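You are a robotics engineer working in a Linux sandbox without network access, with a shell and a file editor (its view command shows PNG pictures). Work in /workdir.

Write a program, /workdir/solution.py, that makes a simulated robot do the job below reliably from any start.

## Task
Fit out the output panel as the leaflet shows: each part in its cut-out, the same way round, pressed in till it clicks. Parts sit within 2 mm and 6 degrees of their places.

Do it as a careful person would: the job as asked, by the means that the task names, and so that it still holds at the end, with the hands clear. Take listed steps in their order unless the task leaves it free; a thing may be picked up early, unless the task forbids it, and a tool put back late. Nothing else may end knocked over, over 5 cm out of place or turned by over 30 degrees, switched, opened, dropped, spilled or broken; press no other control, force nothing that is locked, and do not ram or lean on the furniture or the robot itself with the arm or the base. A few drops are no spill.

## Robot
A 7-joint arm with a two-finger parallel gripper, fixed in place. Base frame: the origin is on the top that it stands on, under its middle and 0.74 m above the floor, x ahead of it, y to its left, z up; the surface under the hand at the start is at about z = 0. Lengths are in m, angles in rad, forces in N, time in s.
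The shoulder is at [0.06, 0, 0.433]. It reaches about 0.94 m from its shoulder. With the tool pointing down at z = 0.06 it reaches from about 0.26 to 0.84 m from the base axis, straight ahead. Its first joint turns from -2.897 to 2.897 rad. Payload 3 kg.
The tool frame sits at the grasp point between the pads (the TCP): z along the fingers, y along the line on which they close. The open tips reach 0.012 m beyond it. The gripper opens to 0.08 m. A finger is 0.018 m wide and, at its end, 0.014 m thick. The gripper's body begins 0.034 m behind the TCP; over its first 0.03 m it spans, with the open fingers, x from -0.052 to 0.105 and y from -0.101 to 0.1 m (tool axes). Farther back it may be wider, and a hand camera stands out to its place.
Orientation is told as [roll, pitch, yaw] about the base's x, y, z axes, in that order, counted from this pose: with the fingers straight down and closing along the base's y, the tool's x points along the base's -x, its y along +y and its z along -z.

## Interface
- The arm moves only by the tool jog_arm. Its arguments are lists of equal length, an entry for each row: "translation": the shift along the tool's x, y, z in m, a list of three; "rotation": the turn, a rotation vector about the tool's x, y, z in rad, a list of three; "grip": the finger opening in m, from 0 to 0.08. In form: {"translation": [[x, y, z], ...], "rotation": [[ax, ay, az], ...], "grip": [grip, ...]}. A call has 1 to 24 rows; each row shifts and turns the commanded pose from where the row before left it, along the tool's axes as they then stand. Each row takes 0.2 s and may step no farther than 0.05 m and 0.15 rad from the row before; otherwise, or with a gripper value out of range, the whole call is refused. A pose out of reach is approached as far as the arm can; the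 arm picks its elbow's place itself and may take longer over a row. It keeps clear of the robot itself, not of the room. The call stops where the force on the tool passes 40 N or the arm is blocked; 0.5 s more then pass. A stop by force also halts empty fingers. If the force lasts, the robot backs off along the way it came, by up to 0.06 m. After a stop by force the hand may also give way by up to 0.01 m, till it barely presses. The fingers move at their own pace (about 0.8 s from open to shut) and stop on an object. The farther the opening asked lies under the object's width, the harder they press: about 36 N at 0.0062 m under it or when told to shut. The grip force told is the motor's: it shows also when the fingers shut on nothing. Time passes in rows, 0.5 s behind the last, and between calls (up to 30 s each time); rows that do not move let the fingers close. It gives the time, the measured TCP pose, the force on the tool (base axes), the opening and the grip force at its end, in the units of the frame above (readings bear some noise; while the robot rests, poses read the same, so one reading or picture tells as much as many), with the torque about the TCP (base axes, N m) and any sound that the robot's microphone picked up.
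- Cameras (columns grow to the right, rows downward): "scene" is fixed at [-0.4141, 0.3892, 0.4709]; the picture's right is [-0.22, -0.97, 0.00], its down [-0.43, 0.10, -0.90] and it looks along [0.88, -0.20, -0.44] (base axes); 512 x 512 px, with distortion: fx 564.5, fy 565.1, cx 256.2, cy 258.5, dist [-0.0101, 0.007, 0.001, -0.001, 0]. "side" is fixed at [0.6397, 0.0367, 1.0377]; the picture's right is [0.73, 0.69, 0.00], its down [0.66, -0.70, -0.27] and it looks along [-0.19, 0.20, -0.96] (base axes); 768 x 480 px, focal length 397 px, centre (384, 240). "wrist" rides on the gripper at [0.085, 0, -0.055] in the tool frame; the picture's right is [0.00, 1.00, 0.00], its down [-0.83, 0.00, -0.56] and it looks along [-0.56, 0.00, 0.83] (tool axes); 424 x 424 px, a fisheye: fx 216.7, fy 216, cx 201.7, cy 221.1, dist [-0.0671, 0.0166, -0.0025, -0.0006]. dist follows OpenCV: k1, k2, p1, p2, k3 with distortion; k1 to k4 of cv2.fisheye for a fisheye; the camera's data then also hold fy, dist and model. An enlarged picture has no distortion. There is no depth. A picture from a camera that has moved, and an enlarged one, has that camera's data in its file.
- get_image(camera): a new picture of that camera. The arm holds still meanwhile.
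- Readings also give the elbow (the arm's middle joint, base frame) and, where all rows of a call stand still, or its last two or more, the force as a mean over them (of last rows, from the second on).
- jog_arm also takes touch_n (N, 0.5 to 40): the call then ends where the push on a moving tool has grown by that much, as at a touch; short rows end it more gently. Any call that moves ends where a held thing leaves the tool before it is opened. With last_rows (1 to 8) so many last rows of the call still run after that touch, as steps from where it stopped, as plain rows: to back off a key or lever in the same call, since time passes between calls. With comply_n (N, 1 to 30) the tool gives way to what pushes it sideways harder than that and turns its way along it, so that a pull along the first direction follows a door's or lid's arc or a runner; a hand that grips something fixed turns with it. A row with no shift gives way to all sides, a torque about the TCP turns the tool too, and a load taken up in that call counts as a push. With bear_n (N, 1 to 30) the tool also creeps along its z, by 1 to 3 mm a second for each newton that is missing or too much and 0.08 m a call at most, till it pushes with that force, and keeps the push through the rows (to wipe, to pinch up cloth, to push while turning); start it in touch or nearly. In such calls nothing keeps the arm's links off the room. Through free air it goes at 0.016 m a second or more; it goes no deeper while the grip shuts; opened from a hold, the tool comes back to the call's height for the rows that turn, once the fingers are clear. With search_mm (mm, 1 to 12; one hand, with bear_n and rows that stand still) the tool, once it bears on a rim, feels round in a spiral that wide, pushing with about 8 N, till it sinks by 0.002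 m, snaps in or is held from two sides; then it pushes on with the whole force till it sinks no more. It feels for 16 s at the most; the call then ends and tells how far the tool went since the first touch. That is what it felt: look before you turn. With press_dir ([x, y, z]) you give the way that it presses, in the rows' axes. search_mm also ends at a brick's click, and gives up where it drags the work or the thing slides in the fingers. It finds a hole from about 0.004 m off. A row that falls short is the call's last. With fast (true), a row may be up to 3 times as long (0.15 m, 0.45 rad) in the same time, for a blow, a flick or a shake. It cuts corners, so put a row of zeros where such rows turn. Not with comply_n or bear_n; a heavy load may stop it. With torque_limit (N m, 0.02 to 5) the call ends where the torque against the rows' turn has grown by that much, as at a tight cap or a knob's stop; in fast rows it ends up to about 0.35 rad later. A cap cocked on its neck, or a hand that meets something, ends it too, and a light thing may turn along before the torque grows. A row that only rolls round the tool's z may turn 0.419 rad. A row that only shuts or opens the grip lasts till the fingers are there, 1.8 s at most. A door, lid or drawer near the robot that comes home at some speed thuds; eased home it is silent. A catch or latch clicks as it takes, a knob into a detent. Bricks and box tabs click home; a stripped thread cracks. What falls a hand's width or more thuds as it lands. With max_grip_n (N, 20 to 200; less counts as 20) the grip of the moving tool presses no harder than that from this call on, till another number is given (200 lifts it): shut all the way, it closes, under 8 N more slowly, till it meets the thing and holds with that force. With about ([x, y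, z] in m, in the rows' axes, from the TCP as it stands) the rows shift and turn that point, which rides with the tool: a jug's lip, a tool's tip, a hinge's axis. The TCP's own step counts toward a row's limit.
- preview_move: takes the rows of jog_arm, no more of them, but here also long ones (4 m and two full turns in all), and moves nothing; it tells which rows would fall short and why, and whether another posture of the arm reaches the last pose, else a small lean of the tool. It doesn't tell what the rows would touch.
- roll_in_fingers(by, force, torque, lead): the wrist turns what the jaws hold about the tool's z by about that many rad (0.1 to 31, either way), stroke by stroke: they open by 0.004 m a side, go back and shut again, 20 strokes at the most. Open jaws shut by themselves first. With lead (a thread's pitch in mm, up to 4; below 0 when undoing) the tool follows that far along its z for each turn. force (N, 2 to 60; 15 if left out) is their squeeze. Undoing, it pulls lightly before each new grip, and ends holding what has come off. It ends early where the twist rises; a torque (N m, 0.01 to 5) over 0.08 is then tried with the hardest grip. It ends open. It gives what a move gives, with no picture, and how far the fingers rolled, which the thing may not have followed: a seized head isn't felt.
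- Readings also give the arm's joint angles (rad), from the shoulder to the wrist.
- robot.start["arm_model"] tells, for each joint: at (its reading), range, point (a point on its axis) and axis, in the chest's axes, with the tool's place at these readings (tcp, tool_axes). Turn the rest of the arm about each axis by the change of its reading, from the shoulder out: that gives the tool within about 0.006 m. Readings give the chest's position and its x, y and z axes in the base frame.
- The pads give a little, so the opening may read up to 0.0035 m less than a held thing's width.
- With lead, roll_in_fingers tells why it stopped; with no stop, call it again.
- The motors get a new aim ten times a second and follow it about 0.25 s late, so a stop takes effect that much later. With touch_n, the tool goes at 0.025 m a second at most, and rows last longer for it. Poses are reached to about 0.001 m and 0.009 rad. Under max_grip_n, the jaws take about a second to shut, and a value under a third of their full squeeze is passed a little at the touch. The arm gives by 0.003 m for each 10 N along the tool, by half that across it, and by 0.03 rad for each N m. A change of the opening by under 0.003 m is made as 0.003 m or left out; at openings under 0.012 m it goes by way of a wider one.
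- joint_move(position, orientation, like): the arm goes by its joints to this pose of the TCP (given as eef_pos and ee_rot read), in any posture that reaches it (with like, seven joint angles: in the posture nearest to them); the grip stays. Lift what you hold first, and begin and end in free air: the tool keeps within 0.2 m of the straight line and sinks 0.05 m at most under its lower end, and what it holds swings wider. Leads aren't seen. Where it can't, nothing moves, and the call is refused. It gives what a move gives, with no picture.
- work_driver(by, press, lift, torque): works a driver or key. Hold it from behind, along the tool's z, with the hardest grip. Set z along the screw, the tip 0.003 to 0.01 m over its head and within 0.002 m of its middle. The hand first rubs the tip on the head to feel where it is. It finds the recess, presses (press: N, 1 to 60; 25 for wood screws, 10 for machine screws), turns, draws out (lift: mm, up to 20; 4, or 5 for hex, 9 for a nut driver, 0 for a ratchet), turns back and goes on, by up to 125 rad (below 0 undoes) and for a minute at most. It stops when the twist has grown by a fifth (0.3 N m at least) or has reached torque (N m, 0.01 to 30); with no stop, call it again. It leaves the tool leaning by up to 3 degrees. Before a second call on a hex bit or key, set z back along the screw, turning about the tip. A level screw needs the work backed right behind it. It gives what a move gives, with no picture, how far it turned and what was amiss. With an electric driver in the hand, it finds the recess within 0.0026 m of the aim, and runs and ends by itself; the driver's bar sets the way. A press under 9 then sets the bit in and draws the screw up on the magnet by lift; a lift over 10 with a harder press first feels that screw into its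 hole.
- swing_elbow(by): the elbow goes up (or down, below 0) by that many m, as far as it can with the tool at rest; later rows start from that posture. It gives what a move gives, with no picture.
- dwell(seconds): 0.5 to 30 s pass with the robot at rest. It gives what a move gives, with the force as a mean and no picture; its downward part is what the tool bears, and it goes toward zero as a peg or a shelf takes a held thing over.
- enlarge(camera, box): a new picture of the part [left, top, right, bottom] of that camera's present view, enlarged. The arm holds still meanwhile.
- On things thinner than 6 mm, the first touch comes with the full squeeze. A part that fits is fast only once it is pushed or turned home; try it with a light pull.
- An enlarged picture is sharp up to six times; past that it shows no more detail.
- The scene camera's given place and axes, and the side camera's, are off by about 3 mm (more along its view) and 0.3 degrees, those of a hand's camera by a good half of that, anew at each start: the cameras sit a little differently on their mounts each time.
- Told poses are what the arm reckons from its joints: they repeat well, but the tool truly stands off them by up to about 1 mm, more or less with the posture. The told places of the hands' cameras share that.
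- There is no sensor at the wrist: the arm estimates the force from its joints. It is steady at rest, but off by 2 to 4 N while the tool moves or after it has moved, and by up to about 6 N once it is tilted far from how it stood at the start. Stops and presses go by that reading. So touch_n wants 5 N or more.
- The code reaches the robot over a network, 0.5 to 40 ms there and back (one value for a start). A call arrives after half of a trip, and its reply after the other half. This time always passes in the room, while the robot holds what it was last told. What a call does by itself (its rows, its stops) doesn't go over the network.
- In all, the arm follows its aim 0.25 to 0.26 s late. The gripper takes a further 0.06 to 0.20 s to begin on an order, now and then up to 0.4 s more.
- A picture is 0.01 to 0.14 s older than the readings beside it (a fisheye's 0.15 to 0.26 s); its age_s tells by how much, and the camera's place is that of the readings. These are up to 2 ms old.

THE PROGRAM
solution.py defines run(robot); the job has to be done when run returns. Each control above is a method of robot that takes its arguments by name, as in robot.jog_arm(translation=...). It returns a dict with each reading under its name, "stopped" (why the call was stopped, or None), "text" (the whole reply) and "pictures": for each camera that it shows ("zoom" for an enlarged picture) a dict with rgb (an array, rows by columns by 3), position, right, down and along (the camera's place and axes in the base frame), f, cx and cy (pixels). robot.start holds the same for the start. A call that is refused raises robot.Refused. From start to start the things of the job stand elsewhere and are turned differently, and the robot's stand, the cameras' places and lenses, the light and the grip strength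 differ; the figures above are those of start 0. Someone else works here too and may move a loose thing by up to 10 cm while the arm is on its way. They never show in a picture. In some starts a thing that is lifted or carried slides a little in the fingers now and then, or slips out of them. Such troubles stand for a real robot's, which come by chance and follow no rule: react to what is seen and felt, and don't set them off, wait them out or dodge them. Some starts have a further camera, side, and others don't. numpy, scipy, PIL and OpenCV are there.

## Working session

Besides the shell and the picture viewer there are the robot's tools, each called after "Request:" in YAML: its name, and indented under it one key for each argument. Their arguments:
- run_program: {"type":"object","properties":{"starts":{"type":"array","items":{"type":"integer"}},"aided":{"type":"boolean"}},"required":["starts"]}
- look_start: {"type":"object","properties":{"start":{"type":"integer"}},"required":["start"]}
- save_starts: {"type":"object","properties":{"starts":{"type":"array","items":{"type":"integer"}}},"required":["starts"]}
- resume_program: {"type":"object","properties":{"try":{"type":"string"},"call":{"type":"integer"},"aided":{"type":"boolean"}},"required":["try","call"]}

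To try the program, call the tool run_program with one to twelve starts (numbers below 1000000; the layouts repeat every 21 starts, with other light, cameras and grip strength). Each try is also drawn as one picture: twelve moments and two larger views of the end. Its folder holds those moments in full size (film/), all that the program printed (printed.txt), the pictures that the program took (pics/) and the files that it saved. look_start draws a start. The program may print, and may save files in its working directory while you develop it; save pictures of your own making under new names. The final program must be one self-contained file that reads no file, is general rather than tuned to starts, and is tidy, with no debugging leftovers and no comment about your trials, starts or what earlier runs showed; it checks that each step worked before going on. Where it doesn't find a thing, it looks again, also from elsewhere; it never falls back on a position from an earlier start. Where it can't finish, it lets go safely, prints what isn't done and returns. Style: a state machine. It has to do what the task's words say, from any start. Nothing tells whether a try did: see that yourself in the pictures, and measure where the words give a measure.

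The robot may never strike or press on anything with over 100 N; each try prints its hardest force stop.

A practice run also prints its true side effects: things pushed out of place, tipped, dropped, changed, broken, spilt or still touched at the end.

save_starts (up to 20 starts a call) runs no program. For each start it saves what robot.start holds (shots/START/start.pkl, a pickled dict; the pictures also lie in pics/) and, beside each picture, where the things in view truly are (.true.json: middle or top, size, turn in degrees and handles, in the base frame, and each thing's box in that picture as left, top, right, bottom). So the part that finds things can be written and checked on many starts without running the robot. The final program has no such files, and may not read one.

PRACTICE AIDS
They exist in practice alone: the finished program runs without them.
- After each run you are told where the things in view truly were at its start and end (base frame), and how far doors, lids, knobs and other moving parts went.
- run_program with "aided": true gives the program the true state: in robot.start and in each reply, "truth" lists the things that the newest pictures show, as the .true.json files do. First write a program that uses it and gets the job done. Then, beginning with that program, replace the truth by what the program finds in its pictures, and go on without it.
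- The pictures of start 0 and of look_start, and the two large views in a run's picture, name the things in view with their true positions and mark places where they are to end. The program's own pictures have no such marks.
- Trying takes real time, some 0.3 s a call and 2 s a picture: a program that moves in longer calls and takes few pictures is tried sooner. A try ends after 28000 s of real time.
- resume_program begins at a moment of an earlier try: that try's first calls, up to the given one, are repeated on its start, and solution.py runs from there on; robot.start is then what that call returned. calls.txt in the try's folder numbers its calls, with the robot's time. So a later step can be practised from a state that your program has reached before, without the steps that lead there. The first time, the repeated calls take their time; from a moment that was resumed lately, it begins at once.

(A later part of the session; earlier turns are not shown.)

Request:
run_program:
  starts: [43,51,55,56,57,58,59,60,61,62]

```text
start 43: the program ran to its end; ended at 772 s after 586 calls; force stops 0; side effects: none; picture: runs/015_start43/film.png
truly, at the start (base frame, m): mains outlet middle [0.249, 0.319, 0.025], turned 55.0 degrees; mains outlet middle [0.167, 0.274, 0.028], turned 178.0 degrees; volt meter middle [0.752, 0.072, 0.027], turned 106.0 degrees; charging module middle [0.637, 0.031, 0.01], turned 172.0 degrees; rocker switch middle [0.711, 0.334, 0.017], turned 97.0 degrees; reset breaker middle [0.834, 0.058, 0.017], turned -158.0 degrees; pilot lamp middle [0.788, 0.348, 0.008], turned 82.0 degrees; panel leaflet middle [0.515, 0.459, 0.133], turned 0.0 degrees; output panel middle [0.505, 0.19, 0.042], turned 0.0 degrees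; output panel pallet middle [0.505, 0.19, 0.023], turned 0.0 degrees
truly, at the end (base frame, m): mains outlet middle [0.473, 0.188, 0.038], turned 0.0 degrees; mains outlet middle [0.415, 0.188, 0.038], turned 0.0 degrees; volt meter middle [0.541, 0.212, 0.039], turned 0.0 degrees; charging module middle [0.542, 0.164, 0.037], turned 0.0 degrees; rocker switch middle [0.603, 0.21, 0.041], turned 0.0 degrees; reset breaker middle [0.585, 0.163, 0.04], turned -107.0 degrees; pilot lamp middle [0.614, 0.163, 0.041], turned -68.0 degrees; output panel middle [0.505, 0.19, 0.042], turned 0.0 degrees; output panel pallet middle [0.505, 0.19, 0.023], turned 0.0 degrees; panel leaflet middle [0.515, 0.459, 0.133], turned 0.0 degrees
Fitted: mains outlet
Fitted: mains outlet
Fitted: volt meter
Fitted: charging module
Fitted: rocker switch
Fitted: pilot lamp
Fitted: reset breaker
All parts are fitted and have clicked home.
outF0 outT30 outF0 metF1 modT83 LOSE@inspect modT83 slid(-0,6,8|0.8) modF0 swiF0 lamT86 slid(-0,-0,16|0.9) slid(-2,2,2|0.9) lamT86 slid(-1,-1,9|0.9) lamT86 slid(-2,1,4|0.9) lamF1 breT54 breF0 real=821

start 51: the program ran to its end; ended at 1027 s after 987 calls; force stops 2, the hardest at 40 N; side effects: none; picture: runs/015_start51/film.png
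truly, at the start (base frame, m): mains outlet middle [0.225, 0.304, 0.028], turned -25.0 degrees; mains outlet middle [0.294, 0.073, 0.028], turned 37.0 degrees; volt meter middle [0.778, 0.307, 0.027], turned 54.0 degrees; charging module middle [0.768, 0.073, 0.024], turned 137.0 degrees; rocker switch middle [0.608, 0.105, 0.026], turned 11.0 degrees; reset breaker middle [0.739, 0.243, 0.025], turned 81.0 degrees; pilot lamp middle [0.647, 0.05, 0.008], turned -134.0 degrees; output panel middle [0.505, 0.19, 0.042], turned 0.0 degrees; output panel pallet middle [0.505, 0.19, 0.023], turned 0.0 degrees
truly, at the end (base frame, m): mains outlet middle [0.415, 0.188, 0.038], turned 0.0 degrees; mains outlet middle [0.478, 0.185, 0.062], turned 0.0 degrees; volt meter middle [0.778, 0.307, 0.027], turned 54.0 degrees; charging module middle [0.768, 0.073, 0.024], turned 137.0 degrees; rocker switch middle [0.608, 0.105, 0.026], turned 11.0 degrees; reset breaker middle [0.739, 0.243, 0.025], turned 80.0 degrees; pilot lamp middle [0.647, 0.05, 0.008], turned -134.0 degrees; output panel middle [0.505, 0.19, 0.042], turned 0.0 degrees; output panel pallet middle [0.505, 0.19, 0.023], turned 0.0 degrees
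Fitted: mains outlet
Cannot go on: no mains outlet can be found
Not fitted: mains outlet, volt meter, charging module, rocker switch, pilot lamp, reset breaker
outF0 LOSE@carry_over outF0 outT81 outF0 BACK_OFF BACK_OFF BACK_OFF BACK_OFF BACK_OFF BACK_OFF BACK_OFF LOSE@inspect LET_GO real=1065

start 55: the program ran to its end; ended at 166 s after 153 calls; force stops 0; side effects: none; picture: runs/015_start55/film.png
truly, at the start (base frame, m): mains outlet middle [0.302, -0.086, 0.028], turned 27.0 degrees; mains outlet middle [0.123, -0.189, 0.028], turned -113.0 degrees; volt meter middle [0.143, -0.57, 0.027], turned -97.0 degrees; charging module middle [0.206, -0.757, 0.015], turned -180.0 degrees; rocker switch middle [0.346, -0.76, 0.02], turned -90.0 degrees; reset breaker middle [0.079, -0.675, 0.01], turned 178.0 degrees; pilot lamp middle [0.112, -0.698, 0.015], turned -16.0 degrees; output panel middle [0.24, -0.405, 0.042], turned -90.0 degrees; output panel pallet middle [0.24, -0.405, 0.023], turned -90.0 degrees; panel leaflet middle [0.494, -0.415, 0.133], turned -85.0 degrees
truly, at the end (base frame, m): mains outlet middle [0.238, -0.315, 0.038], turned -90.0 degrees; mains outlet middle [0.123, -0.19, 0.028], turned -113.0 degrees; volt meter middle [0.143, -0.57, 0.027], turned -97.0 degrees; charging module middle [0.206, -0.757, 0.015], turned -180.0 degrees; rocker switch middle [0.346, -0.76, 0.02], turned -91.0 degrees; reset breaker middle [0.079, -0.675, 0.01], turned 178.0 degrees; pilot lamp middle [0.112, -0.698, 0.015], turned -18.0 degrees; output panel middle [0.24, -0.405, 0.042], turned -90.0 degrees; output panel pallet middle [0.24, -0.405, 0.023], turned -90.0 degrees; panel leaflet middle [0.494, -0.415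, 0.133], turned -85.0 degrees
Fitted: mains outlet
Cannot go on: the mains outlet cannot be carried to its place
Not fitted: mains outlet, volt meter, charging module, rocker switch, pilot lamp, reset breaker
outF0 outF0 LET_GO real=184

start 56: the program ran to its end; ended at 702 s after 517 calls; force stops 0; side effects: none; picture: runs/015_start56/film.png
truly, at the start (base frame, m): mains outlet middle [0.233, 0.338, 0.021], turned 22.0 degrees; mains outlet middle [0.306, 0.071, 0.028], turned 77.0 degrees; volt meter middle [0.73, 0.245, 0.027], turned 0.0 degrees; charging module middle [0.747, 0.072, 0.023], turned -2.0 degrees; rocker switch middle [0.768, 0.329, 0.017], turned 88.0 degrees; reset breaker middle [0.805, 0.079, 0.024], turned -55.0 degrees; pilot lamp middle [0.874, 0.195, 0.008], turned -177.0 degrees; panel leaflet middle [0.522, 0.432, 0.133], turned 0.0 degrees; output panel middle [0.505, 0.19, 0.042], turned 0.0 degrees; output panel pallet middle [0.505, 0.19, 0.023], turned 0.0 degrees
truly, at the end (base frame, m): mains outlet middle [0.473, 0.187, 0.038], turned 0.0 degrees; mains outlet middle [0.415, 0.187, 0.038], turned 0.0 degrees; volt meter middle [0.541, 0.211, 0.039], turned 0.0 degrees; charging module middle [0.542, 0.163, 0.037], turned 180.0 degrees; rocker switch middle [0.603, 0.209, 0.041], turned -1.0 degrees; reset breaker middle [0.585, 0.162, 0.04], turned -134.0 degrees; pilot lamp middle [0.614, 0.162, 0.041], turned 94.0 degrees; output panel middle [0.505, 0.189, 0.042], turned 0.0 degrees; output panel pallet middle [0.505, 0.19, 0.023], turned 0.0 degrees; panel leaflet middle [0.522, 0.432, 0.133], turned 0.0 degrees
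Fitted: mains outlet
Fitted: mains outlet
Fitted: volt meter
Fitted: charging module
Fitted: rocker switch
Fitted: pilot lamp
Fitted: reset breaker
All parts are fitted and have clicked home.
outF0 outT82 slid(2,-1,11|0.9) outF0 metF1 modT89 modF0 swiF1 lamT84 lamT86 slid(-1,0,7|0.9) lamF1 breT84 slid(-3,0,6|0.9) breF1 real=772

start 57: the program ran to its end; ended at 820 s after 603 calls; force stops 1, the hardest at 40 N; side effects: none; picture: runs/015_start57/film.png
truly, at the start (base frame, m): mains outlet middle [0.155, 0.335, 0.028], turned 0.0 degrees; mains outlet middle [0.191, 0.44, 0.021], turned -113.0 degrees; volt meter middle [0.63, 0.345, 0.027], turned 0.0 degrees; charging module middle [0.768, 0.271, 0.015], turned 66.0 degrees; rocker switch middle [0.678, 0.178, 0.026], turned 179.0 degrees; reset breaker middle [0.638, 0.395, 0.024], turned -97.0 degrees; pilot lamp middle [0.576, 0.126, 0.008], turned -82.0 degrees; output panel middle [0.405, 0.29, 0.042], turned 0.0 degrees; panel leaflet middle [0.453, 0.563, 0.133], turned -2.0 degrees; output panel pallet middle [0.405, 0.29, 0.023], turned 0.0 degrees
truly, at the end (base frame, m): mains outlet middle [0.315, 0.288, 0.038], turned 0.0 degrees; mains outlet middle [0.373, 0.288, 0.038], turned 0.0 degrees; volt meter middle [0.441, 0.312, 0.039], turned 0.0 degrees; charging module middle [0.442, 0.264, 0.037], turned 180.0 degrees; rocker switch middle [0.503, 0.31, 0.041], turned 0.0 degrees; reset breaker middle [0.485, 0.263, 0.04], turned 37.0 degrees; pilot lamp middle [0.514, 0.263, 0.041], turned -77.0 degrees; output panel middle [0.405, 0.29, 0.042], turned 0.0 degrees; output panel pallet middle [0.405, 0.29, 0.023], turned 0.0 degrees; panel leaflet middle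 [0.453, 0.563, 0.133], turned -2.0 degrees
Fitted: mains outlet
Fitted: mains outlet
Fitted: volt meter
Fitted: charging module
Fitted: rocker switch
Fitted: pilot lamp
Fitted: reset breaker
All parts are fitted and have clicked home.
outF0 outT82 slid(2,-1,13|0.6) outF0 metF1 modT180 modT84 modF2 swiT85 swiF0 lamT85 slid(0,-0,16|0.9) lamF2 breT85 WITHDRAW breT84 WITHDRAW breT85 breT85 slid(-1,0,11|0.9) breF1 real=880

start 58: the program ran to its end; ended at 684 s after 517 calls; force stops 2, the hardest at 55 N; side effects: none; picture: runs/015_start58/film.png
truly, at the start (base frame, m): mains outlet middle [0.299, 0.199, 0.028], turned -106.0 degrees; mains outlet middle [0.247, -0.006, 0.028], turned 60.0 degrees; volt meter middle [0.619, -0.202, 0.027], turned -45.0 degrees; charging module middle [0.551, -0.417, 0.015], turned -58.0 degrees; rocker switch middle [0.687, -0.337, 0.017], turned -69.0 degrees; reset breaker middle [0.681, -0.192, 0.024], turned -145.0 degrees; pilot lamp middle [0.484, -0.251, 0.022], turned -171.0 degrees; output panel middle [0.421, -0.081, 0.042], turned -45.0 degrees; output panel pallet middle [0.421, -0.081, 0.023], turned -45.0 degrees
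truly, at the end (base frame, m): mains outlet middle [0.356, -0.019, 0.038], turned -45.0 degrees; mains outlet middle [0.397, -0.06, 0.038], turned -45.0 degrees; volt meter middle [0.462, -0.091, 0.039], turned -45.0 degrees; charging module middle [0.428, -0.125, 0.037], turned -45.0 degrees; rocker switch middle [0.505, -0.137, 0.041], turned -45.0 degrees; reset breaker middle [0.459, -0.157, 0.04], turned 123.0 degrees; pilot lamp middle [0.479, -0.178, 0.041], turned 151.0 degrees; output panel middle [0.421, -0.082, 0.042], turned -45.0 degrees; output panel pallet middle [0.421, -0.081, 0.023], turned -45.0 degrees; panel leaflet middle [0.628, 0.072, 0.133], turned -49.0 degrees
Fitted: mains outlet
Fitted: mains outlet
Fitted: volt meter
Fitted: charging module
Fitted: rocker switch
Fitted: pilot lamp
Fitted: reset breaker
All parts are fitted and have clicked home.
outF0 LOSE@inspect outF0 metF1 modT180 modT84 modF0 swiF0 lamT85 lamF0 breT85 slid(1,-1,16|0.9) breF0 real=741

start 59: the program ran to its end; ended at 779 s after 551 calls; force stops 0; side effects: none; picture: runs/015_start59/film.png
truly, at the start (base frame, m): mains outlet middle [0.055, 0.335, 0.028], turned 0.0 degrees; mains outlet middle [0.073, 0.408, 0.028], turned -157.0 degrees; volt meter middle [0.675, 0.338, 0.014], turned -116.0 degrees; charging module middle [0.59, 0.435, 0.015], turned -169.0 degrees; rocker switch middle [0.645, 0.159, 0.019], turned -62.0 degrees; reset breaker middle [0.569, 0.159, 0.016], turned -6.0 degrees; pilot lamp middle [0.665, 0.277, 0.008], turned -133.0 degrees
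truly, at the end (base frame, m): mains outlet middle [0.215, 0.288, 0.038], turned 0.0 degrees; mains outlet middle [0.273, 0.288, 0.038], turned -1.0 degrees; volt meter middle [0.341, 0.312, 0.039], turned 0.0 degrees; charging module middle [0.342, 0.264, 0.037], turned 0.0 degrees; rocker switch middle [0.403, 0.31, 0.041], turned 0.0 degrees; reset breaker middle [0.385, 0.263, 0.04], turned -137.0 degrees; pilot lamp middle [0.414, 0.263, 0.041], turned 149.0 degrees; output panel middle [0.305, 0.29, 0.042], turned 0.0 degrees; output panel pallet middle [0.305, 0.29, 0.023], turned 0.0 degrees; panel leaflet middle [0.262, 0.568, 0.133], turned -3.0 degrees
Fitted: mains outlet
Fitted: mains outlet
Fitted: volt meter
Fitted: charging module
Fitted: rocker switch
Fitted: pilot lamp
Fitted: reset breaker
All parts are fitted and have clicked home.
outF0 outF0 metT82 metF1 modT180 modT83 modF1 swiT39 swiF0 lamT86 lamF1 breT128 breT84 breF1 real=832

start 60: the program ran to its end; ended at 379 s after 296 calls; force stops 0; side effects: none; picture: runs/015_start60/film.png
truly, at the start (base frame, m): mains outlet middle [0.332, 0.098, 0.028], turned 85.0 degrees; mains outlet middle [0.17, 0.217, 0.028], turned -143.0 degrees; volt meter middle [0.856, 0.035, 0.024], turned -20.0 degrees; charging module middle [0.869, 0.209, 0.015], turned 116.0 degrees; rocker switch middle [0.795, 0.195, 0.031], turned 0.0 degrees; reset breaker middle [0.759, 0.244, 0.024], turned -105.0 degrees; pilot lamp middle [0.839, 0.106, 0.022], turned 141.0 degrees; output panel middle [0.505, 0.14, 0.042], turned 0.0 degrees; output panel pallet middle [0.505, 0.14, 0.023], turned 0.0 degrees
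truly, at the end (base frame, m): mains outlet middle [0.415, 0.138, 0.038], turned 0.0 degrees; mains outlet middle [0.473, 0.138, 0.038], turned 0.0 degrees; volt meter middle [0.541, 0.162, 0.039], turned 0.0 degrees; charging module middle [0.507, -0.093, 0.017], turned 177.0 degrees; rocker switch middle [0.795, 0.195, 0.031], turned 0.0 degrees; reset breaker middle [0.759, 0.244, 0.024], turned -105.0 degrees; pilot lamp middle [0.839, 0.106, 0.022], turned 141.0 degrees; output panel middle [0.505, 0.14, 0.042], turned 0.0 degrees; output panel pallet middle [0.505, 0.14, 0.023], turned 0.0 degrees
Fitted: mains outlet
Fitted: mains outlet
Fitted: volt meter
Cannot go on: the charging module cannot be carried to its place
Not fitted: charging module, rocker switch, pilot lamp, reset breaker
outF0 outF0 metT32 metF1 modT180 modT180 LET_GO real=420

start 61: the program ran to its end; ended at 806 s after 599 calls; force stops 0; side effects: none; picture: runs/015_start61/film.png
truly, at the start (base frame, m): mains outlet middle [0.223, 0.257, 0.028], turned 150.0 degrees; mains outlet middle [0.188, 0.171, 0.028], turned -59.0 degrees; volt meter middle [0.773, 0.258, 0.014], turned -74.0 degrees; charging module middle [0.666, 0.174, 0.023], turned -173.0 degrees; rocker switch middle [0.731, 0.427, 0.017], turned 87.0 degrees; reset breaker middle [0.758, 0.35, 0.01], turned -29.0 degrees; pilot lamp middle [0.565, 0.158, 0.008], turned 82.0 degrees; output panel middle [0.405, 0.29, 0.042], turned 0.0 degrees; output panel pallet middle [0.405, 0.29, 0.023], turned 0.0 degrees; panel leaflet middle [0.407, 0.566, 0.133], turned -3.0 degrees
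truly, at the end (base frame, m): mains outlet middle [0.315, 0.288, 0.038], turned 0.0 degrees; mains outlet middle [0.373, 0.288, 0.038], turned 0.0 degrees; volt meter middle [0.441, 0.312, 0.039], turned 0.0 degrees; charging module middle [0.442, 0.264, 0.037], turned 0.0 degrees; rocker switch middle [0.503, 0.31, 0.041], turned 0.0 degrees; reset breaker middle [0.485, 0.263, 0.04], turned 147.0 degrees; pilot lamp middle [0.514, 0.263, 0.041], turned -49.0 degrees; output panel middle [0.405, 0.29, 0.042], turned 0.0 degrees; output panel pallet middle [0.405, 0.29, 0.023], turned 0.0 degrees; panel leaflet middle [0.407, 0.566, 0.133], turned -3.0 degrees
Fitted: mains outlet
Fitted: mains outlet
Fitted: volt meter
Fitted: charging module
Fitted: rocker switch
Fitted: pilot lamp
Fitted: reset breaker
All parts are fitted and have clicked home.
outF0 outT0 outF0 metT82 metT82 metF1 modT80 modF1 swiF1 lamT86 slid(-2,1,14|0.9) lamT86 lamF4 breT83 breT84 slid(-2,0,4|0.9) breF1 real=869

start 62: the program ran to its end; ended at 704 s after 544 calls; force stops 0; side effects: none; picture: runs/015_start62/film.png
truly, at the start (base frame, m): mains outlet middle [0.11, 0.401, 0.028], turned -128.0 degrees; mains outlet middle [0.213, 0.191, 0.028], turned -62.0 degrees; volt meter middle [0.566, 0.193, 0.027], turned -42.0 degrees; charging module middle [0.628, 0.404, 0.024], turned 9.0 degrees; rocker switch middle [0.571, 0.283, 0.026], turned -180.0 degrees; reset breaker middle [0.687, 0.42, 0.017], turned -27.0 degrees; pilot lamp middle [0.789, 0.187, 0.008], turned 164.0 degrees; output panel middle [0.405, 0.29, 0.042], turned 0.0 degrees
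truly, at the end (base frame, m): mains outlet middle [0.316, 0.288, 0.038], turned 0.0 degrees; mains outlet middle [0.374, 0.288, 0.038], turned 0.0 degrees; volt meter middle [0.442, 0.312, 0.039], turned 0.0 degrees; charging module middle [0.442, 0.264, 0.037], turned 180.0 degrees; rocker switch middle [0.504, 0.31, 0.041], turned 0.0 degrees; reset breaker middle [0.486, 0.263, 0.04], turned -112.0 degrees; pilot lamp middle [0.515, 0.263, 0.041], turned -109.0 degrees; output panel middle [0.406, 0.29, 0.042], turned 0.0 degrees; output panel pallet middle [0.405, 0.29, 0.023], turned 0.0 degrees; panel leaflet middle [0.381, 0.558, 0.133], turned -2.0 degrees
Fitted: mains outlet
Fitted: mains outlet
Fitted: volt meter
Fitted: charging module
Fitted: rocker switch
Fitted: pilot lamp
Fitted: reset breaker
All parts are fitted and have clicked home.
outF0 outT0 slid(-1,3,1|1.0) outF0 metF0 modT81 modF0 swiT85 LOSE@carry_over swiT85 swiF0 lamT86 lamF1 breT54 breF2 real=778
```

```bash
cd /workdir; ls; wc -l src/*.py; cat solution.py; cat src/00_head.py src/10_geometry.py
```

```text
dev
mont.py
old
pics
runs
shots
solution.py
src
start0
v
    18 src/00_head.py
    87 src/10_geometry.py
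   214 src/15_shapes.py
   117 src/20_things.py
   115 src/30_kinematics.py
   235 src/40_vision.py
    92 src/50_bench.py
   345 src/55_recognition.py
   194 src/60_arm.py
   277 src/70_planning.py
   404 src/80_job.py
  2098 total
import sys; sys.path.insert(0,'/workdir/dev')
import live
def run(robot): live.go(robot,keep=('find_in_hand','still_there','sits_right','panel','plan','interpret'))
"""Fits out the output panel: finds the spilled parts, stands each one up, sets it into its
cut-out in the leaflet's order and presses it home.

Lengths are in m unless a name or a table says mm.  Poses are 4 x 4 matrices.
"""
from dataclasses import dataclass, field
from functools import cache, cached_property
from itertools import islice, product

import cv2
import numpy as np
from scipy.ndimage import gaussian_filter, maximum_filter
from scipy.sparse.csgraph import dijkstra
from scipy.spatial.transform import Rotation

MM = 1e-3
DEG = np.pi / 180
X, Y, Z = np.eye(3)
# ---------------------------------------------------------------------------------------------
# Poses
# ---------------------------------------------------------------------------------------------

def turn(vector):
    """Rotation matrix (or matrices) of a rotation vector."""
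    vector = np.array(vector, float)
    return Rotation.from_rotvec(vector.reshape(-1, 3)).as_matrix().reshape(vector.shape + (3,))


def turn_vector(matrix):
    return Rotation.from_matrix(matrix).as_rotvec()


def about_y(angle):
    c, s, one, zero = np.cos(angle), np.sin(angle), np.ones_like(angle), np.zeros_like(angle)
    return np.stack([c, zero, s, zero, one, zero, -s, zero, c], -1).reshape(np.shape(angle) + (3, 3))


def about_z(angle):
    c, s, one, zero = np.cos(angle), np.sin(angle), np.ones_like(angle), np.zeros_like(angle)
    return np.stack([c, -s, zero, s, c, zero, zero, zero, one], -1).reshape(np.shape(angle) + (3, 3))


def make_pose(rotation=np.eye(3), position=(0, 0, 0)):
    rotation, position = np.asarray(rotation, float), np.asarray(position, float)
    pose = np.zeros(np.broadcast_shapes(rotation.shape[:-2], position.shape[:-1]) + (4, 4))
    pose[..., :3, :3], pose[..., :3, 3], pose[..., 3, 3] = rotation, position, 1
    return pose


def shift(position):
    return make_pose(position=position)


def raised(pose, height):
    return shift(np.multiply.outer(height, Z)) @ pose


def invert(pose):
    back = np.swapaxes(pose[..., :3, :3], -1, -2)
    return make_pose(back, -(back @ pose[..., :3, 3:])[..., 0])


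def carry(pose, points):
    """Points given in the frame of a pose, expressed in the frame that the pose is given in."""
    points = np.asarray(points, float)
    if pose.ndim == 2:
        return points @ pose[:3, :3].T + pose[:3, 3]
    offset = pose[..., :3, 3] if points.ndim == 1 else pose[..., None, :3, 3]
    return points @ np.swapaxes(pose[..., :3, :3], -1, -2) + offset


def nudge(pose, step, pivot):
    """The pose shifted by step[:3] and turned by step[3:] about a point, in the outer frame."""
    rotation = turn(step[..., 3:])
    return make_pose(rotation, pivot + step[..., :3] - (rotation @ pivot[..., None])[..., 0]) @ pose


def length(vector):
    return np.linalg.norm(vector, axis=-1)


def unit(vector):
    vector = np.asarray(vector, float)
    return vector / np.maximum(length(vector), 1e-12)[..., None]


def angle_between(a, b):
    return np.arccos(np.clip(np.sum(unit(a) * unit(b), -1), -1, 1))


def pose_gap(a, b):
    """Distance and angle between two poses."""
    return length(a[:3, 3] - b[:3, 3]), length(turn_vector(a[:3, :3].T @ b[:3, :3]))


def sphere_points(count):
    index = np.arange(count) + 0.5
    height, azimuth = 1 - 2 * index / count, index * np.pi * (1 + 5 ** 0.5)
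    radius = np.sqrt(1 - height ** 2)
    return np.c_[radius * np.cos(azimuth), radius * np.sin(azimuth), height]


def grid(*axes):
    """Every combination of the values on the axes, one to a row."""
    return np.stack(np.meshgrid(*axes, indexing='ij'), -1).reshape(-1, len(axes))
```

```bash
cd /workdir; cat src/80_job.py
```

```text
# ---------------------------------------------------------------------------------------------
# The job
# ---------------------------------------------------------------------------------------------

GRIP_FORCE = 30.0
HOVER = 2.5 * MM            # of a part's foot over the panel, while it is lined up
PICKS_PER_PART = 14
REGIONS = [(-250, 0), (270, 0), (10, -130), (10, 130), (-300, -250), (300, -250), (-480, 0), (480, 0)]


class Stuck(Exception):
    """The job cannot go on."""


def likely_holds(hold, grasp):
    """A part's poses in the tool's frame once the jaws have centred it and turned it square, or not quite."""
    pad = carry(hold @ grasp, 5 * MM * Z)
    across = hold[:3, :3] @ grasp[:3, 1]
    squaring = unit(np.cross(across, Y)) * angle_between(across, Y)
    return [nudge(hold, np.r_[-pad[1] * Y, share * squaring], pad) for share in (1, 0.75, 0.5, 0.25, 0)]


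class Job:
    """A state machine: each state is a method that does one step, checks it and returns the next."""

    def __init__(self, robot):
        self.arm = Arm(robot)
        self.rng = np.random.default_rng(0)
        self.bench = None
        self.hints, self.regions, self.sweeps = [], list(REGIONS), 0
        self.part = self.move = self.hold = None
        self.picks = self.retries = self.snaps = 0
        self.awkward, self.other_holds = [], []

    def run(self):
        state = self.rise
        while state:
            try:
                state = state()
            except (Stuck, self.arm.robot.Refused) as reason:
                print(f'Cannot go on: {reason}')
                state = None if state == self.let_go else self.let_go
        self.report()

    @property
    def slot(self):
        """The next cut-out in the leaflet's order."""
        return next((slot for slot in SLOTS if self.bench is None or slot not in self.bench.fitted), None)

    # --- Finding the way about -------------------------------------------------------------------

    def rise(self):
        """Lifts the hand for a wide view and brings the arm away from the post on its stand."""
        arm = self.arm
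        arm.grip = 0.0
        arm.line(raised(arm.pose, max(0.02, 0.38 - arm.pose[2, 3])), 0.04)
        for _ in range(8):
            if clearance(arm_boxes(arm.joints[None]), STAND_BOXES.only([-1]), 0.08)[0] > 0.07:
                break
            arm.line(nudge(arm.aim, np.r_[0, 0, 0, 0, 0, -0.15 * np.sign(arm.joints[0])], SHOULDER), 0.04)
        return self.locate_pallet

    def locate_pallet(self):
        arm = self.arm
        for heading in (None, 0.0, 0.8, -0.8):
            if heading is not None:
                arm.travel(np.array([heading, -0.2, 0, 2.2, 0, 1.15, 0]), STAND_BOXES)
            view = arm.overview()
            pallet, score = find_pallet(view)
            pallet, support = fit_edges([view], FIXTURE, pallet, (10, 7, 5, 4), free=(1, 1, 0, 0, 0, 1))
            if score > 0.3 and support > 0.45:
                self.bench = Bench(pallet)
                return self.locate_leaflet
        raise Stuck('the panel is nowhere to be seen')

    def locate_leaflet(self):
        """Finds the board that the leaflet stands on, so as to keep clear of it."""
        bench, views = self.bench, []
        for slants in ((20, 20), (35, 5)):
            views += self.arm.look_round(bench, [bench.point(x, 200, 80) for x in (-130, 130)], 0.2, 0.48, slants)
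            leaflet, support = find_leaflet(views, bench.pallet)
            if support > 0.35:
                bench.leaflet = leaflet
                break
        return self.measure_panel

    def measure_panel(self):
        bench, views = self.bench, []
        for _ in range(2):
            views += self.arm.look_round(bench, [bench.point(x, 0, PANEL_TOP) for x in (-60, 70)], 0.065, 0.22, (35, 5, 48, 20))
            pallet, mount, support = calibrate(views, bench.pallet)
            if support > 0.55:
                bench.pallet, self.arm.mount = pallet, mount
                bench.white = panel_colour(views, bench)
                return self.choose
        raise Stuck('the cut-outs of the panel cannot be made out')

    # --- Finding the parts -----------------------------------------------------------------------

    def choose(self):
        """Decides which part to deal with next."""
        bench, slot = self.bench, self.slot
        if slot is None:
            return self.final_check
        options = [part for part in bench.loose if part.kind is slot.kind]
        if not options or any(map(bench.missing, KINDS)) and (self.hints or self.regions):
            return self.search
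        self.part = min(options, key=lambda part: part.tilt)
        return self.inspect

    def search(self):
        """Looks for missing parts: closely where something was noticed, else over the next region."""
        bench = self.bench
        if self.hints:
            self.look_closely(self.hints.pop(0))
        elif self.regions:
            x, y = self.regions.pop(0)
            tiles = [bench.point(x + i, y + j, 15) for i in (-90, 90) for j in (-100, 100)]
            slants = (35, 5, 48) if self.sweeps else (20, 20, 35)
            views = self.arm.look_round(bench, tiles, 0.12, 0.38, slants)
            self.hints = interpret(views, bench, bench.point(x, y, 0), (200, 220), self.rng)[1][:6]
        elif self.sweeps < 2:
            self.regions, self.sweeps = list(REGIONS), self.sweeps + 1
        else:
            raise Stuck(f'no {self.slot.kind.name} can be found')
        return self.choose

    def look_closely(self, point, slants=(35, 35, 35)):
        views = self.arm.look_round(self.bench, [point], 0.05, 0.19, slants)
        return interpret(views, self.bench, point, (45, 45), self.rng)[0]

    def inspect(self):
        """Measures just how the chosen part lies."""
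        kind, point = self.part.kind, self.part.centre
        for slants in ((35, 35, 35), (5, 20, 48, 48)):
            found = [part for part in self.look_closely(point, slants) if part.kind is kind]
            if found:
                self.part = min(found, key=lambda part: length(part.centre - point))
                if self.part.facing_known or self.part.tilt > 5 * DEG:
                    return self.plan
        return self.plan if found else self.lose(point)

    def lose(self, point):
        """Forgets a part that is no longer where it was, and has it looked for round a point."""
        if self.part in self.bench.loose:
            self.bench.loose.remove(self.part)
        self.arm.load = self.hold = None
        self.count_pick()
        self.hints, self.sweeps = [], 0
        self.regions = [carry(invert(self.bench.pallet), point)[:2] / MM, *REGIONS]
        return self.choose

    def count_pick(self):
        self.picks += 1
        if self.picks > PICKS_PER_PART:
            raise Stuck(f'too many tries at the {self.slot.kind.name}')

    # --- Taking a part ---------------------------------------------------------------------------

    def plan(self):
        """Plans to fit the part or to stand it up; if it is hemmed in, turns to a neighbour first."""
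        bench, part, slot = self.bench, self.part, self.slot
        self.count_pick()
        self.move = plan_move(part, slot, bench)
        if self.move:
            return self.reach
        self.awkward.append(part.centre)
        others = [other for other in bench.loose if length(other.centre - self.awkward[0]) < 0.12
                  and all(length(other.centre - point) > 8 * MM for point in self.awkward)]
        if not others:
            raise Stuck(f'the hand cannot get at the {slot.kind.name}')
        self.part = min(others, key=lambda other: length(other.centre - self.awkward[0]))
        return self.inspect

    def glance(self):
        """A picture of the part from where the hand is."""
        self.arm.settle()
        return self.arm.close_up(self.part.centre, self.part.kind.shape.radius + 12 * MM)

    def still_there(self, views):
        """Checks the part against the newest view, and corrects its place from all of them."""
        bench, part = self.bench, self.part
        shape, screens, reaches = part.kind.shape, bench.scenery(without=[part]), (2.5, 1.5, 1, 0.7)
        area, shown = skin_of(part.kind, 400).agreement(part.pose[None], [Evidence(views[-1], bench, without=[part])])
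        pose, support = fit_edges(views[-1:], shape, part.pose, reaches, screens, (1, 1, 0, 0, 0, 0))
        if shown[0] > 80 and support + max(area[0] / shown[0], -0.1) < 0.5:
            return False
        if len(views) > 1:
            pose, support = fit_edges(views, shape, part.pose, reaches, screens, (1, 1, 1, 0, 0, 0))
        if support > 0.35 and pose_gap(pose, part.pose)[0] < 4 * MM:
            part.pose = pose
        return True

    def reach(self):
        """Brings the open jaws round the part."""
        arm, part, pick = self.arm, self.part, self.move.pick
        planned = part.centre
        arm.set_grip(pick.opening)
        self.bench.tried.append(pick.tool)
        if not arm.travel(pick.joints, self.bench.obstacles()):
            return self.inspect
        views = [self.glance()]
        if not self.still_there(views):
            return self.inspect
        tool = shift(part.centre - planned) @ pick.tool
        arm.line(shift(0.75 * (pick.mouth - pick.tool)[:3, 3]) @ tool)
        arm.line(tool, 5 * MM, touch_n=10)
        if pose_gap(arm.pose, tool)[0] < 3 * MM and self.still_there([*views, self.glance()]):
            return self.grip
        return self.withdraw

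    def withdraw(self):
        """Takes the open hand back from the part."""
        self.arm.set_grip(self.move.pick.opening)
        self.arm.line(self.move.pick.mouth)
        return self.inspect

    def grip(self):
        """Closes the jaws and lifts the part."""
        arm, part, grasp = self.arm, self.part, self.move.grasp
        holds = likely_holds(invert(arm.pose) @ part.pose, grasp.poses[0])
        arm.set_grip(0, max_grip_n=GRIP_FORCE)
        if not -3.5 * MM < arm.opening - grasp.widths[0] < 2 * MM:
            return self.withdraw
        self.hold, self.other_holds, self.awkward = holds[0], holds[1:], []
        if not arm.line(self.move.pick.mouth, 5 * MM, touch_n=15) and self.holding:
            arm.line(raised(arm.pose, LANE / 2), 5 * MM)
        return self.carry_over

    # --- Carrying it -----------------------------------------------------------------------------

    @property
    def holding(self):
        return self.arm.opening > 6 * MM

    def measure_hold(self):
        """Sees how the part sits in the jaws; tells how far it has slid and turned."""
        arm, part, before = self.arm, self.part, self.hold
        part.pose = arm.pose @ self.hold
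        view = self.glance()
        part.pose = arm.pose @ self.hold
        pose, support = find_in_hand(view, part, arm.pose @ np.array([self.hold, *self.other_holds]), self.bench)
        self.other_holds = []
        if support > 0.35:
            part.pose = pose
        self.hold = invert(arm.pose) @ part.pose
        arm.load = part.kind.boxes.at(self.hold)
        return pose_gap(before, self.hold)

    def carry_over(self):
        """Takes the part to the mouth of the lane that leads to its goal."""
        arm, bench, part, move = self.arm, self.bench, self.part, self.move
        for _ in range(5):
            if not self.holding:
                return self.lose(arm.pose[:3, 3])
            self.measure_hold()
            slid, turned = pose_gap(invert(self.hold), move.grasp.poses[0])
            if slid > 1.5 * MM or turned > 4 * DEG:
                move.grasp.poses[0] = invert(self.hold)
                slot = move.placing.slot
                move.placing = (slot and plan_seating(part, move.grasp, slot, bench)
                                or plan_placing(part, move.grasp, np.zeros(1), bench)[1] or move.placing)
            away, askew = pose_gap(arm.pose, move.placing.station.mouth)
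            if away < 8 * MM and askew < 5 * DEG:
                self.snaps = arm.snaps
                return self.line_up if move.placing.slot else self.set_down
            arm.travel(move.placing.station.joints, bench.obstacles(without=[part]))
        raise Stuck(f'the {part.kind.name} cannot be carried to its place')

    def set_down(self):
        """Lowers the part till it touches, and lets it go."""
        arm, placing = self.arm, self.move.placing
        tool = placing.goal @ invert(self.hold)
        if arm.line(raised(tool, 4 * MM), 5 * MM, touch_n=10):
            arm.line(raised(tool, -3 * MM), 0.7 * MM, touch_n=5)
        if not self.holding:
            return self.lose(arm.pose[:3, 3])
        self.part.pose = arm.pose @ self.hold
        self.release(placing.station)
        arm.line(placing.station.mouth)
        return self.inspect if self.part.kind is self.slot.kind else self.choose

    def release(self, station):
        self.arm.aim = self.arm.pose
        self.arm.set_grip(station.opening)
        self.arm.load = self.hold = None

    # --- Fitting it ------------------------------------------------------------------------------

    def locate_seat(self):
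        """Corrects the pose of the seat by a picture that shows the panel along with the held part."""
        arm, bench, slot = self.arm, self.bench, self.move.placing.slot
        view = arm.close_up(bench.point(slot.x, slot.y, PANEL_TOP), 0.06)
        pallet, support = fit_edges([view], PANEL_EDGES, bench.pallet, (2.5, 1.8, 1.2, 0.7, 0.5),
                                    [(part.kind.shape, part.pose) for part in bench.parts()], (1, 1, 1, 0, 0, 1))
        facing = make_pose(bench.pallet[:3, :3].T @ self.move.placing.goal[:3, :3])
        self.seat = (pallet if support > 0.4 else bench.pallet) @ slot.seat @ facing

    def line_up(self):
        """Holds the part just over its cut-out."""
        arm = self.arm
        self.locate_seat()
        for _ in range(3):
            arm.line(raised(self.seat, self.part.kind.neck * MM + HOVER) @ invert(self.hold), 5 * MM, touch_n=10)
            if not self.holding:
                return self.lose(arm.pose[:3, 3])
            slid, turned = self.measure_hold()
            if slid > 3 * MM or turned > 6 * DEG:
                break
            self.locate_seat()
            if length((self.part.pose - self.seat)[:2, 3]) < 2 * MM:
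                return self.insert
        return self.back_off

    def back_off(self):
        """Lifts the part off the panel again, for a new start."""
        self.count_pick()
        self.arm.line(raised(self.arm.pose, 40 * MM))
        return self.carry_over

    def insert(self):
        """Lowers the part into the cut-out, and lets go only once it is well inside."""
        arm, placing = self.arm, self.move.placing
        seated = self.seat @ invert(self.hold)
        on_rim = raised(seated, self.part.kind.neck * MM)
        arm.line(raised(on_rim, HOVER))
        arm.line(raised(seated, (placing.goal - self.bench.pallet @ placing.slot.seat)[2, 3]), 1.5 * MM, touch_n=12)
        if not self.holding:
            return self.lose(arm.pose[:3, 3])
        if arm.pose[2, 3] > on_rim[2, 3] - 5 * MM:
            return self.back_off
        self.release(placing.station)
        arm.line(raised(arm.pose, 22 * MM))
        self.retries = 0
        return self.press

    def press(self):
        """Pushes the part home with the fingertips, sparing any control on it."""
        arm, kind, axes = self.arm, self.part.kind, self.move.placing.station.tool[:3, :3]
        top = carry(self.seat, (kind.face if np.isfinite(kind.ledge) else kind.height) * MM * Z)
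        tip = np.array([-5 * MM * np.sign(axes[2, 0]) * (abs(axes[2, 0]) > 4 * DEG), 0, FINGERTIP])
        tool = make_pose(axes, top - axes @ tip)
        arm.set_grip(self.move.grasp.widths[0] - 2 * kind.ledge * MM)
        arm.line(raised(tool, max(arm.pose[2, 3] - tool[2, 3], 20 * MM)))
        for force in (28, 32, 36):
            if arm.line(raised(tool, 3 * MM), 5 * MM, touch_n=10) or arm.pose[2, 3] < tool[2, 3] + 20 * MM:
                arm.line(raised(tool, -14 * MM), 1.5 * MM, touch_n=force)
            self.proud = arm.pose[2, 3] - tool[2, 3]
            if arm.snaps > self.snaps:
                break
            arm.line(raised(tool, self.proud + 4 * MM))
        arm.line(raised(tool, 45 * MM))
        return self.verify

    def sits_right(self, slot, views):
        """Whether the views show a part seated in this slot, the right way round."""
        kind, seat = slot.kind, self.bench.pallet @ slot.seat
        screens = [(SHEET_SCREEN, self.bench.pallet)]
        pose, support = fit_edges(views, kind.shape, seat, (2, 1.2, 0.7), screens, (1, 1, 0, 0, 0, not kind.round))
        off, askew = pose_gap(pose, seat)
        return support > 0.3 and off < 2 * MM and askew < 4 * DEG

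    def verify(self):
        """Checks that the part has clicked and sits in its place."""
        bench, part, slot = self.bench, self.part, self.move.placing.slot
        part.pose = bench.pallet @ slot.seat
        seated = self.sits_right(slot, [self.glance()])
        if self.arm.snaps > self.snaps:
            bench.loose.remove(part)
            bench.fitted[slot] = part
            self.picks = 0
            print(f'Fitted: {slot.kind.name}')
            return self.choose
        self.retries += 1
        if self.retries < 2 and (seated or abs(self.proud) < 12 * MM):
            return self.press
        return self.inspect

    # --- Ending ----------------------------------------------------------------------------------

    def final_check(self):
        bench = self.bench
        views = self.arm.look_round(bench, [bench.point(x, 0, PANEL_TOP) for x in (-60, 70)], 0.065, 0.25, (35, 20))
        for slot in SLOTS:
            if not self.sits_right(slot, views):
                del bench.fitted[slot]
        return None

    def let_go(self):
        """Puts down whatever the hand holds and lifts it clear."""
        arm = self.arm
        if self.hold is not None and self.holding:
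            arm.line(raised(arm.pose, -arm.pose[2, 3]), 3 * MM, touch_n=6)
            arm.set_grip(arm.opening + 10 * MM)
        arm.line(raised(arm.pose, 0.08), 5 * MM, touch_n=10)
        return None

    def report(self):
        left = [slot.kind.name for slot in SLOTS if self.bench is None or slot not in self.bench.fitted]
        print(f'Not fitted: {", ".join(left)}' if left else 'All parts are fitted and have clicked home.')


def run(robot):
    Job(robot).run()
```

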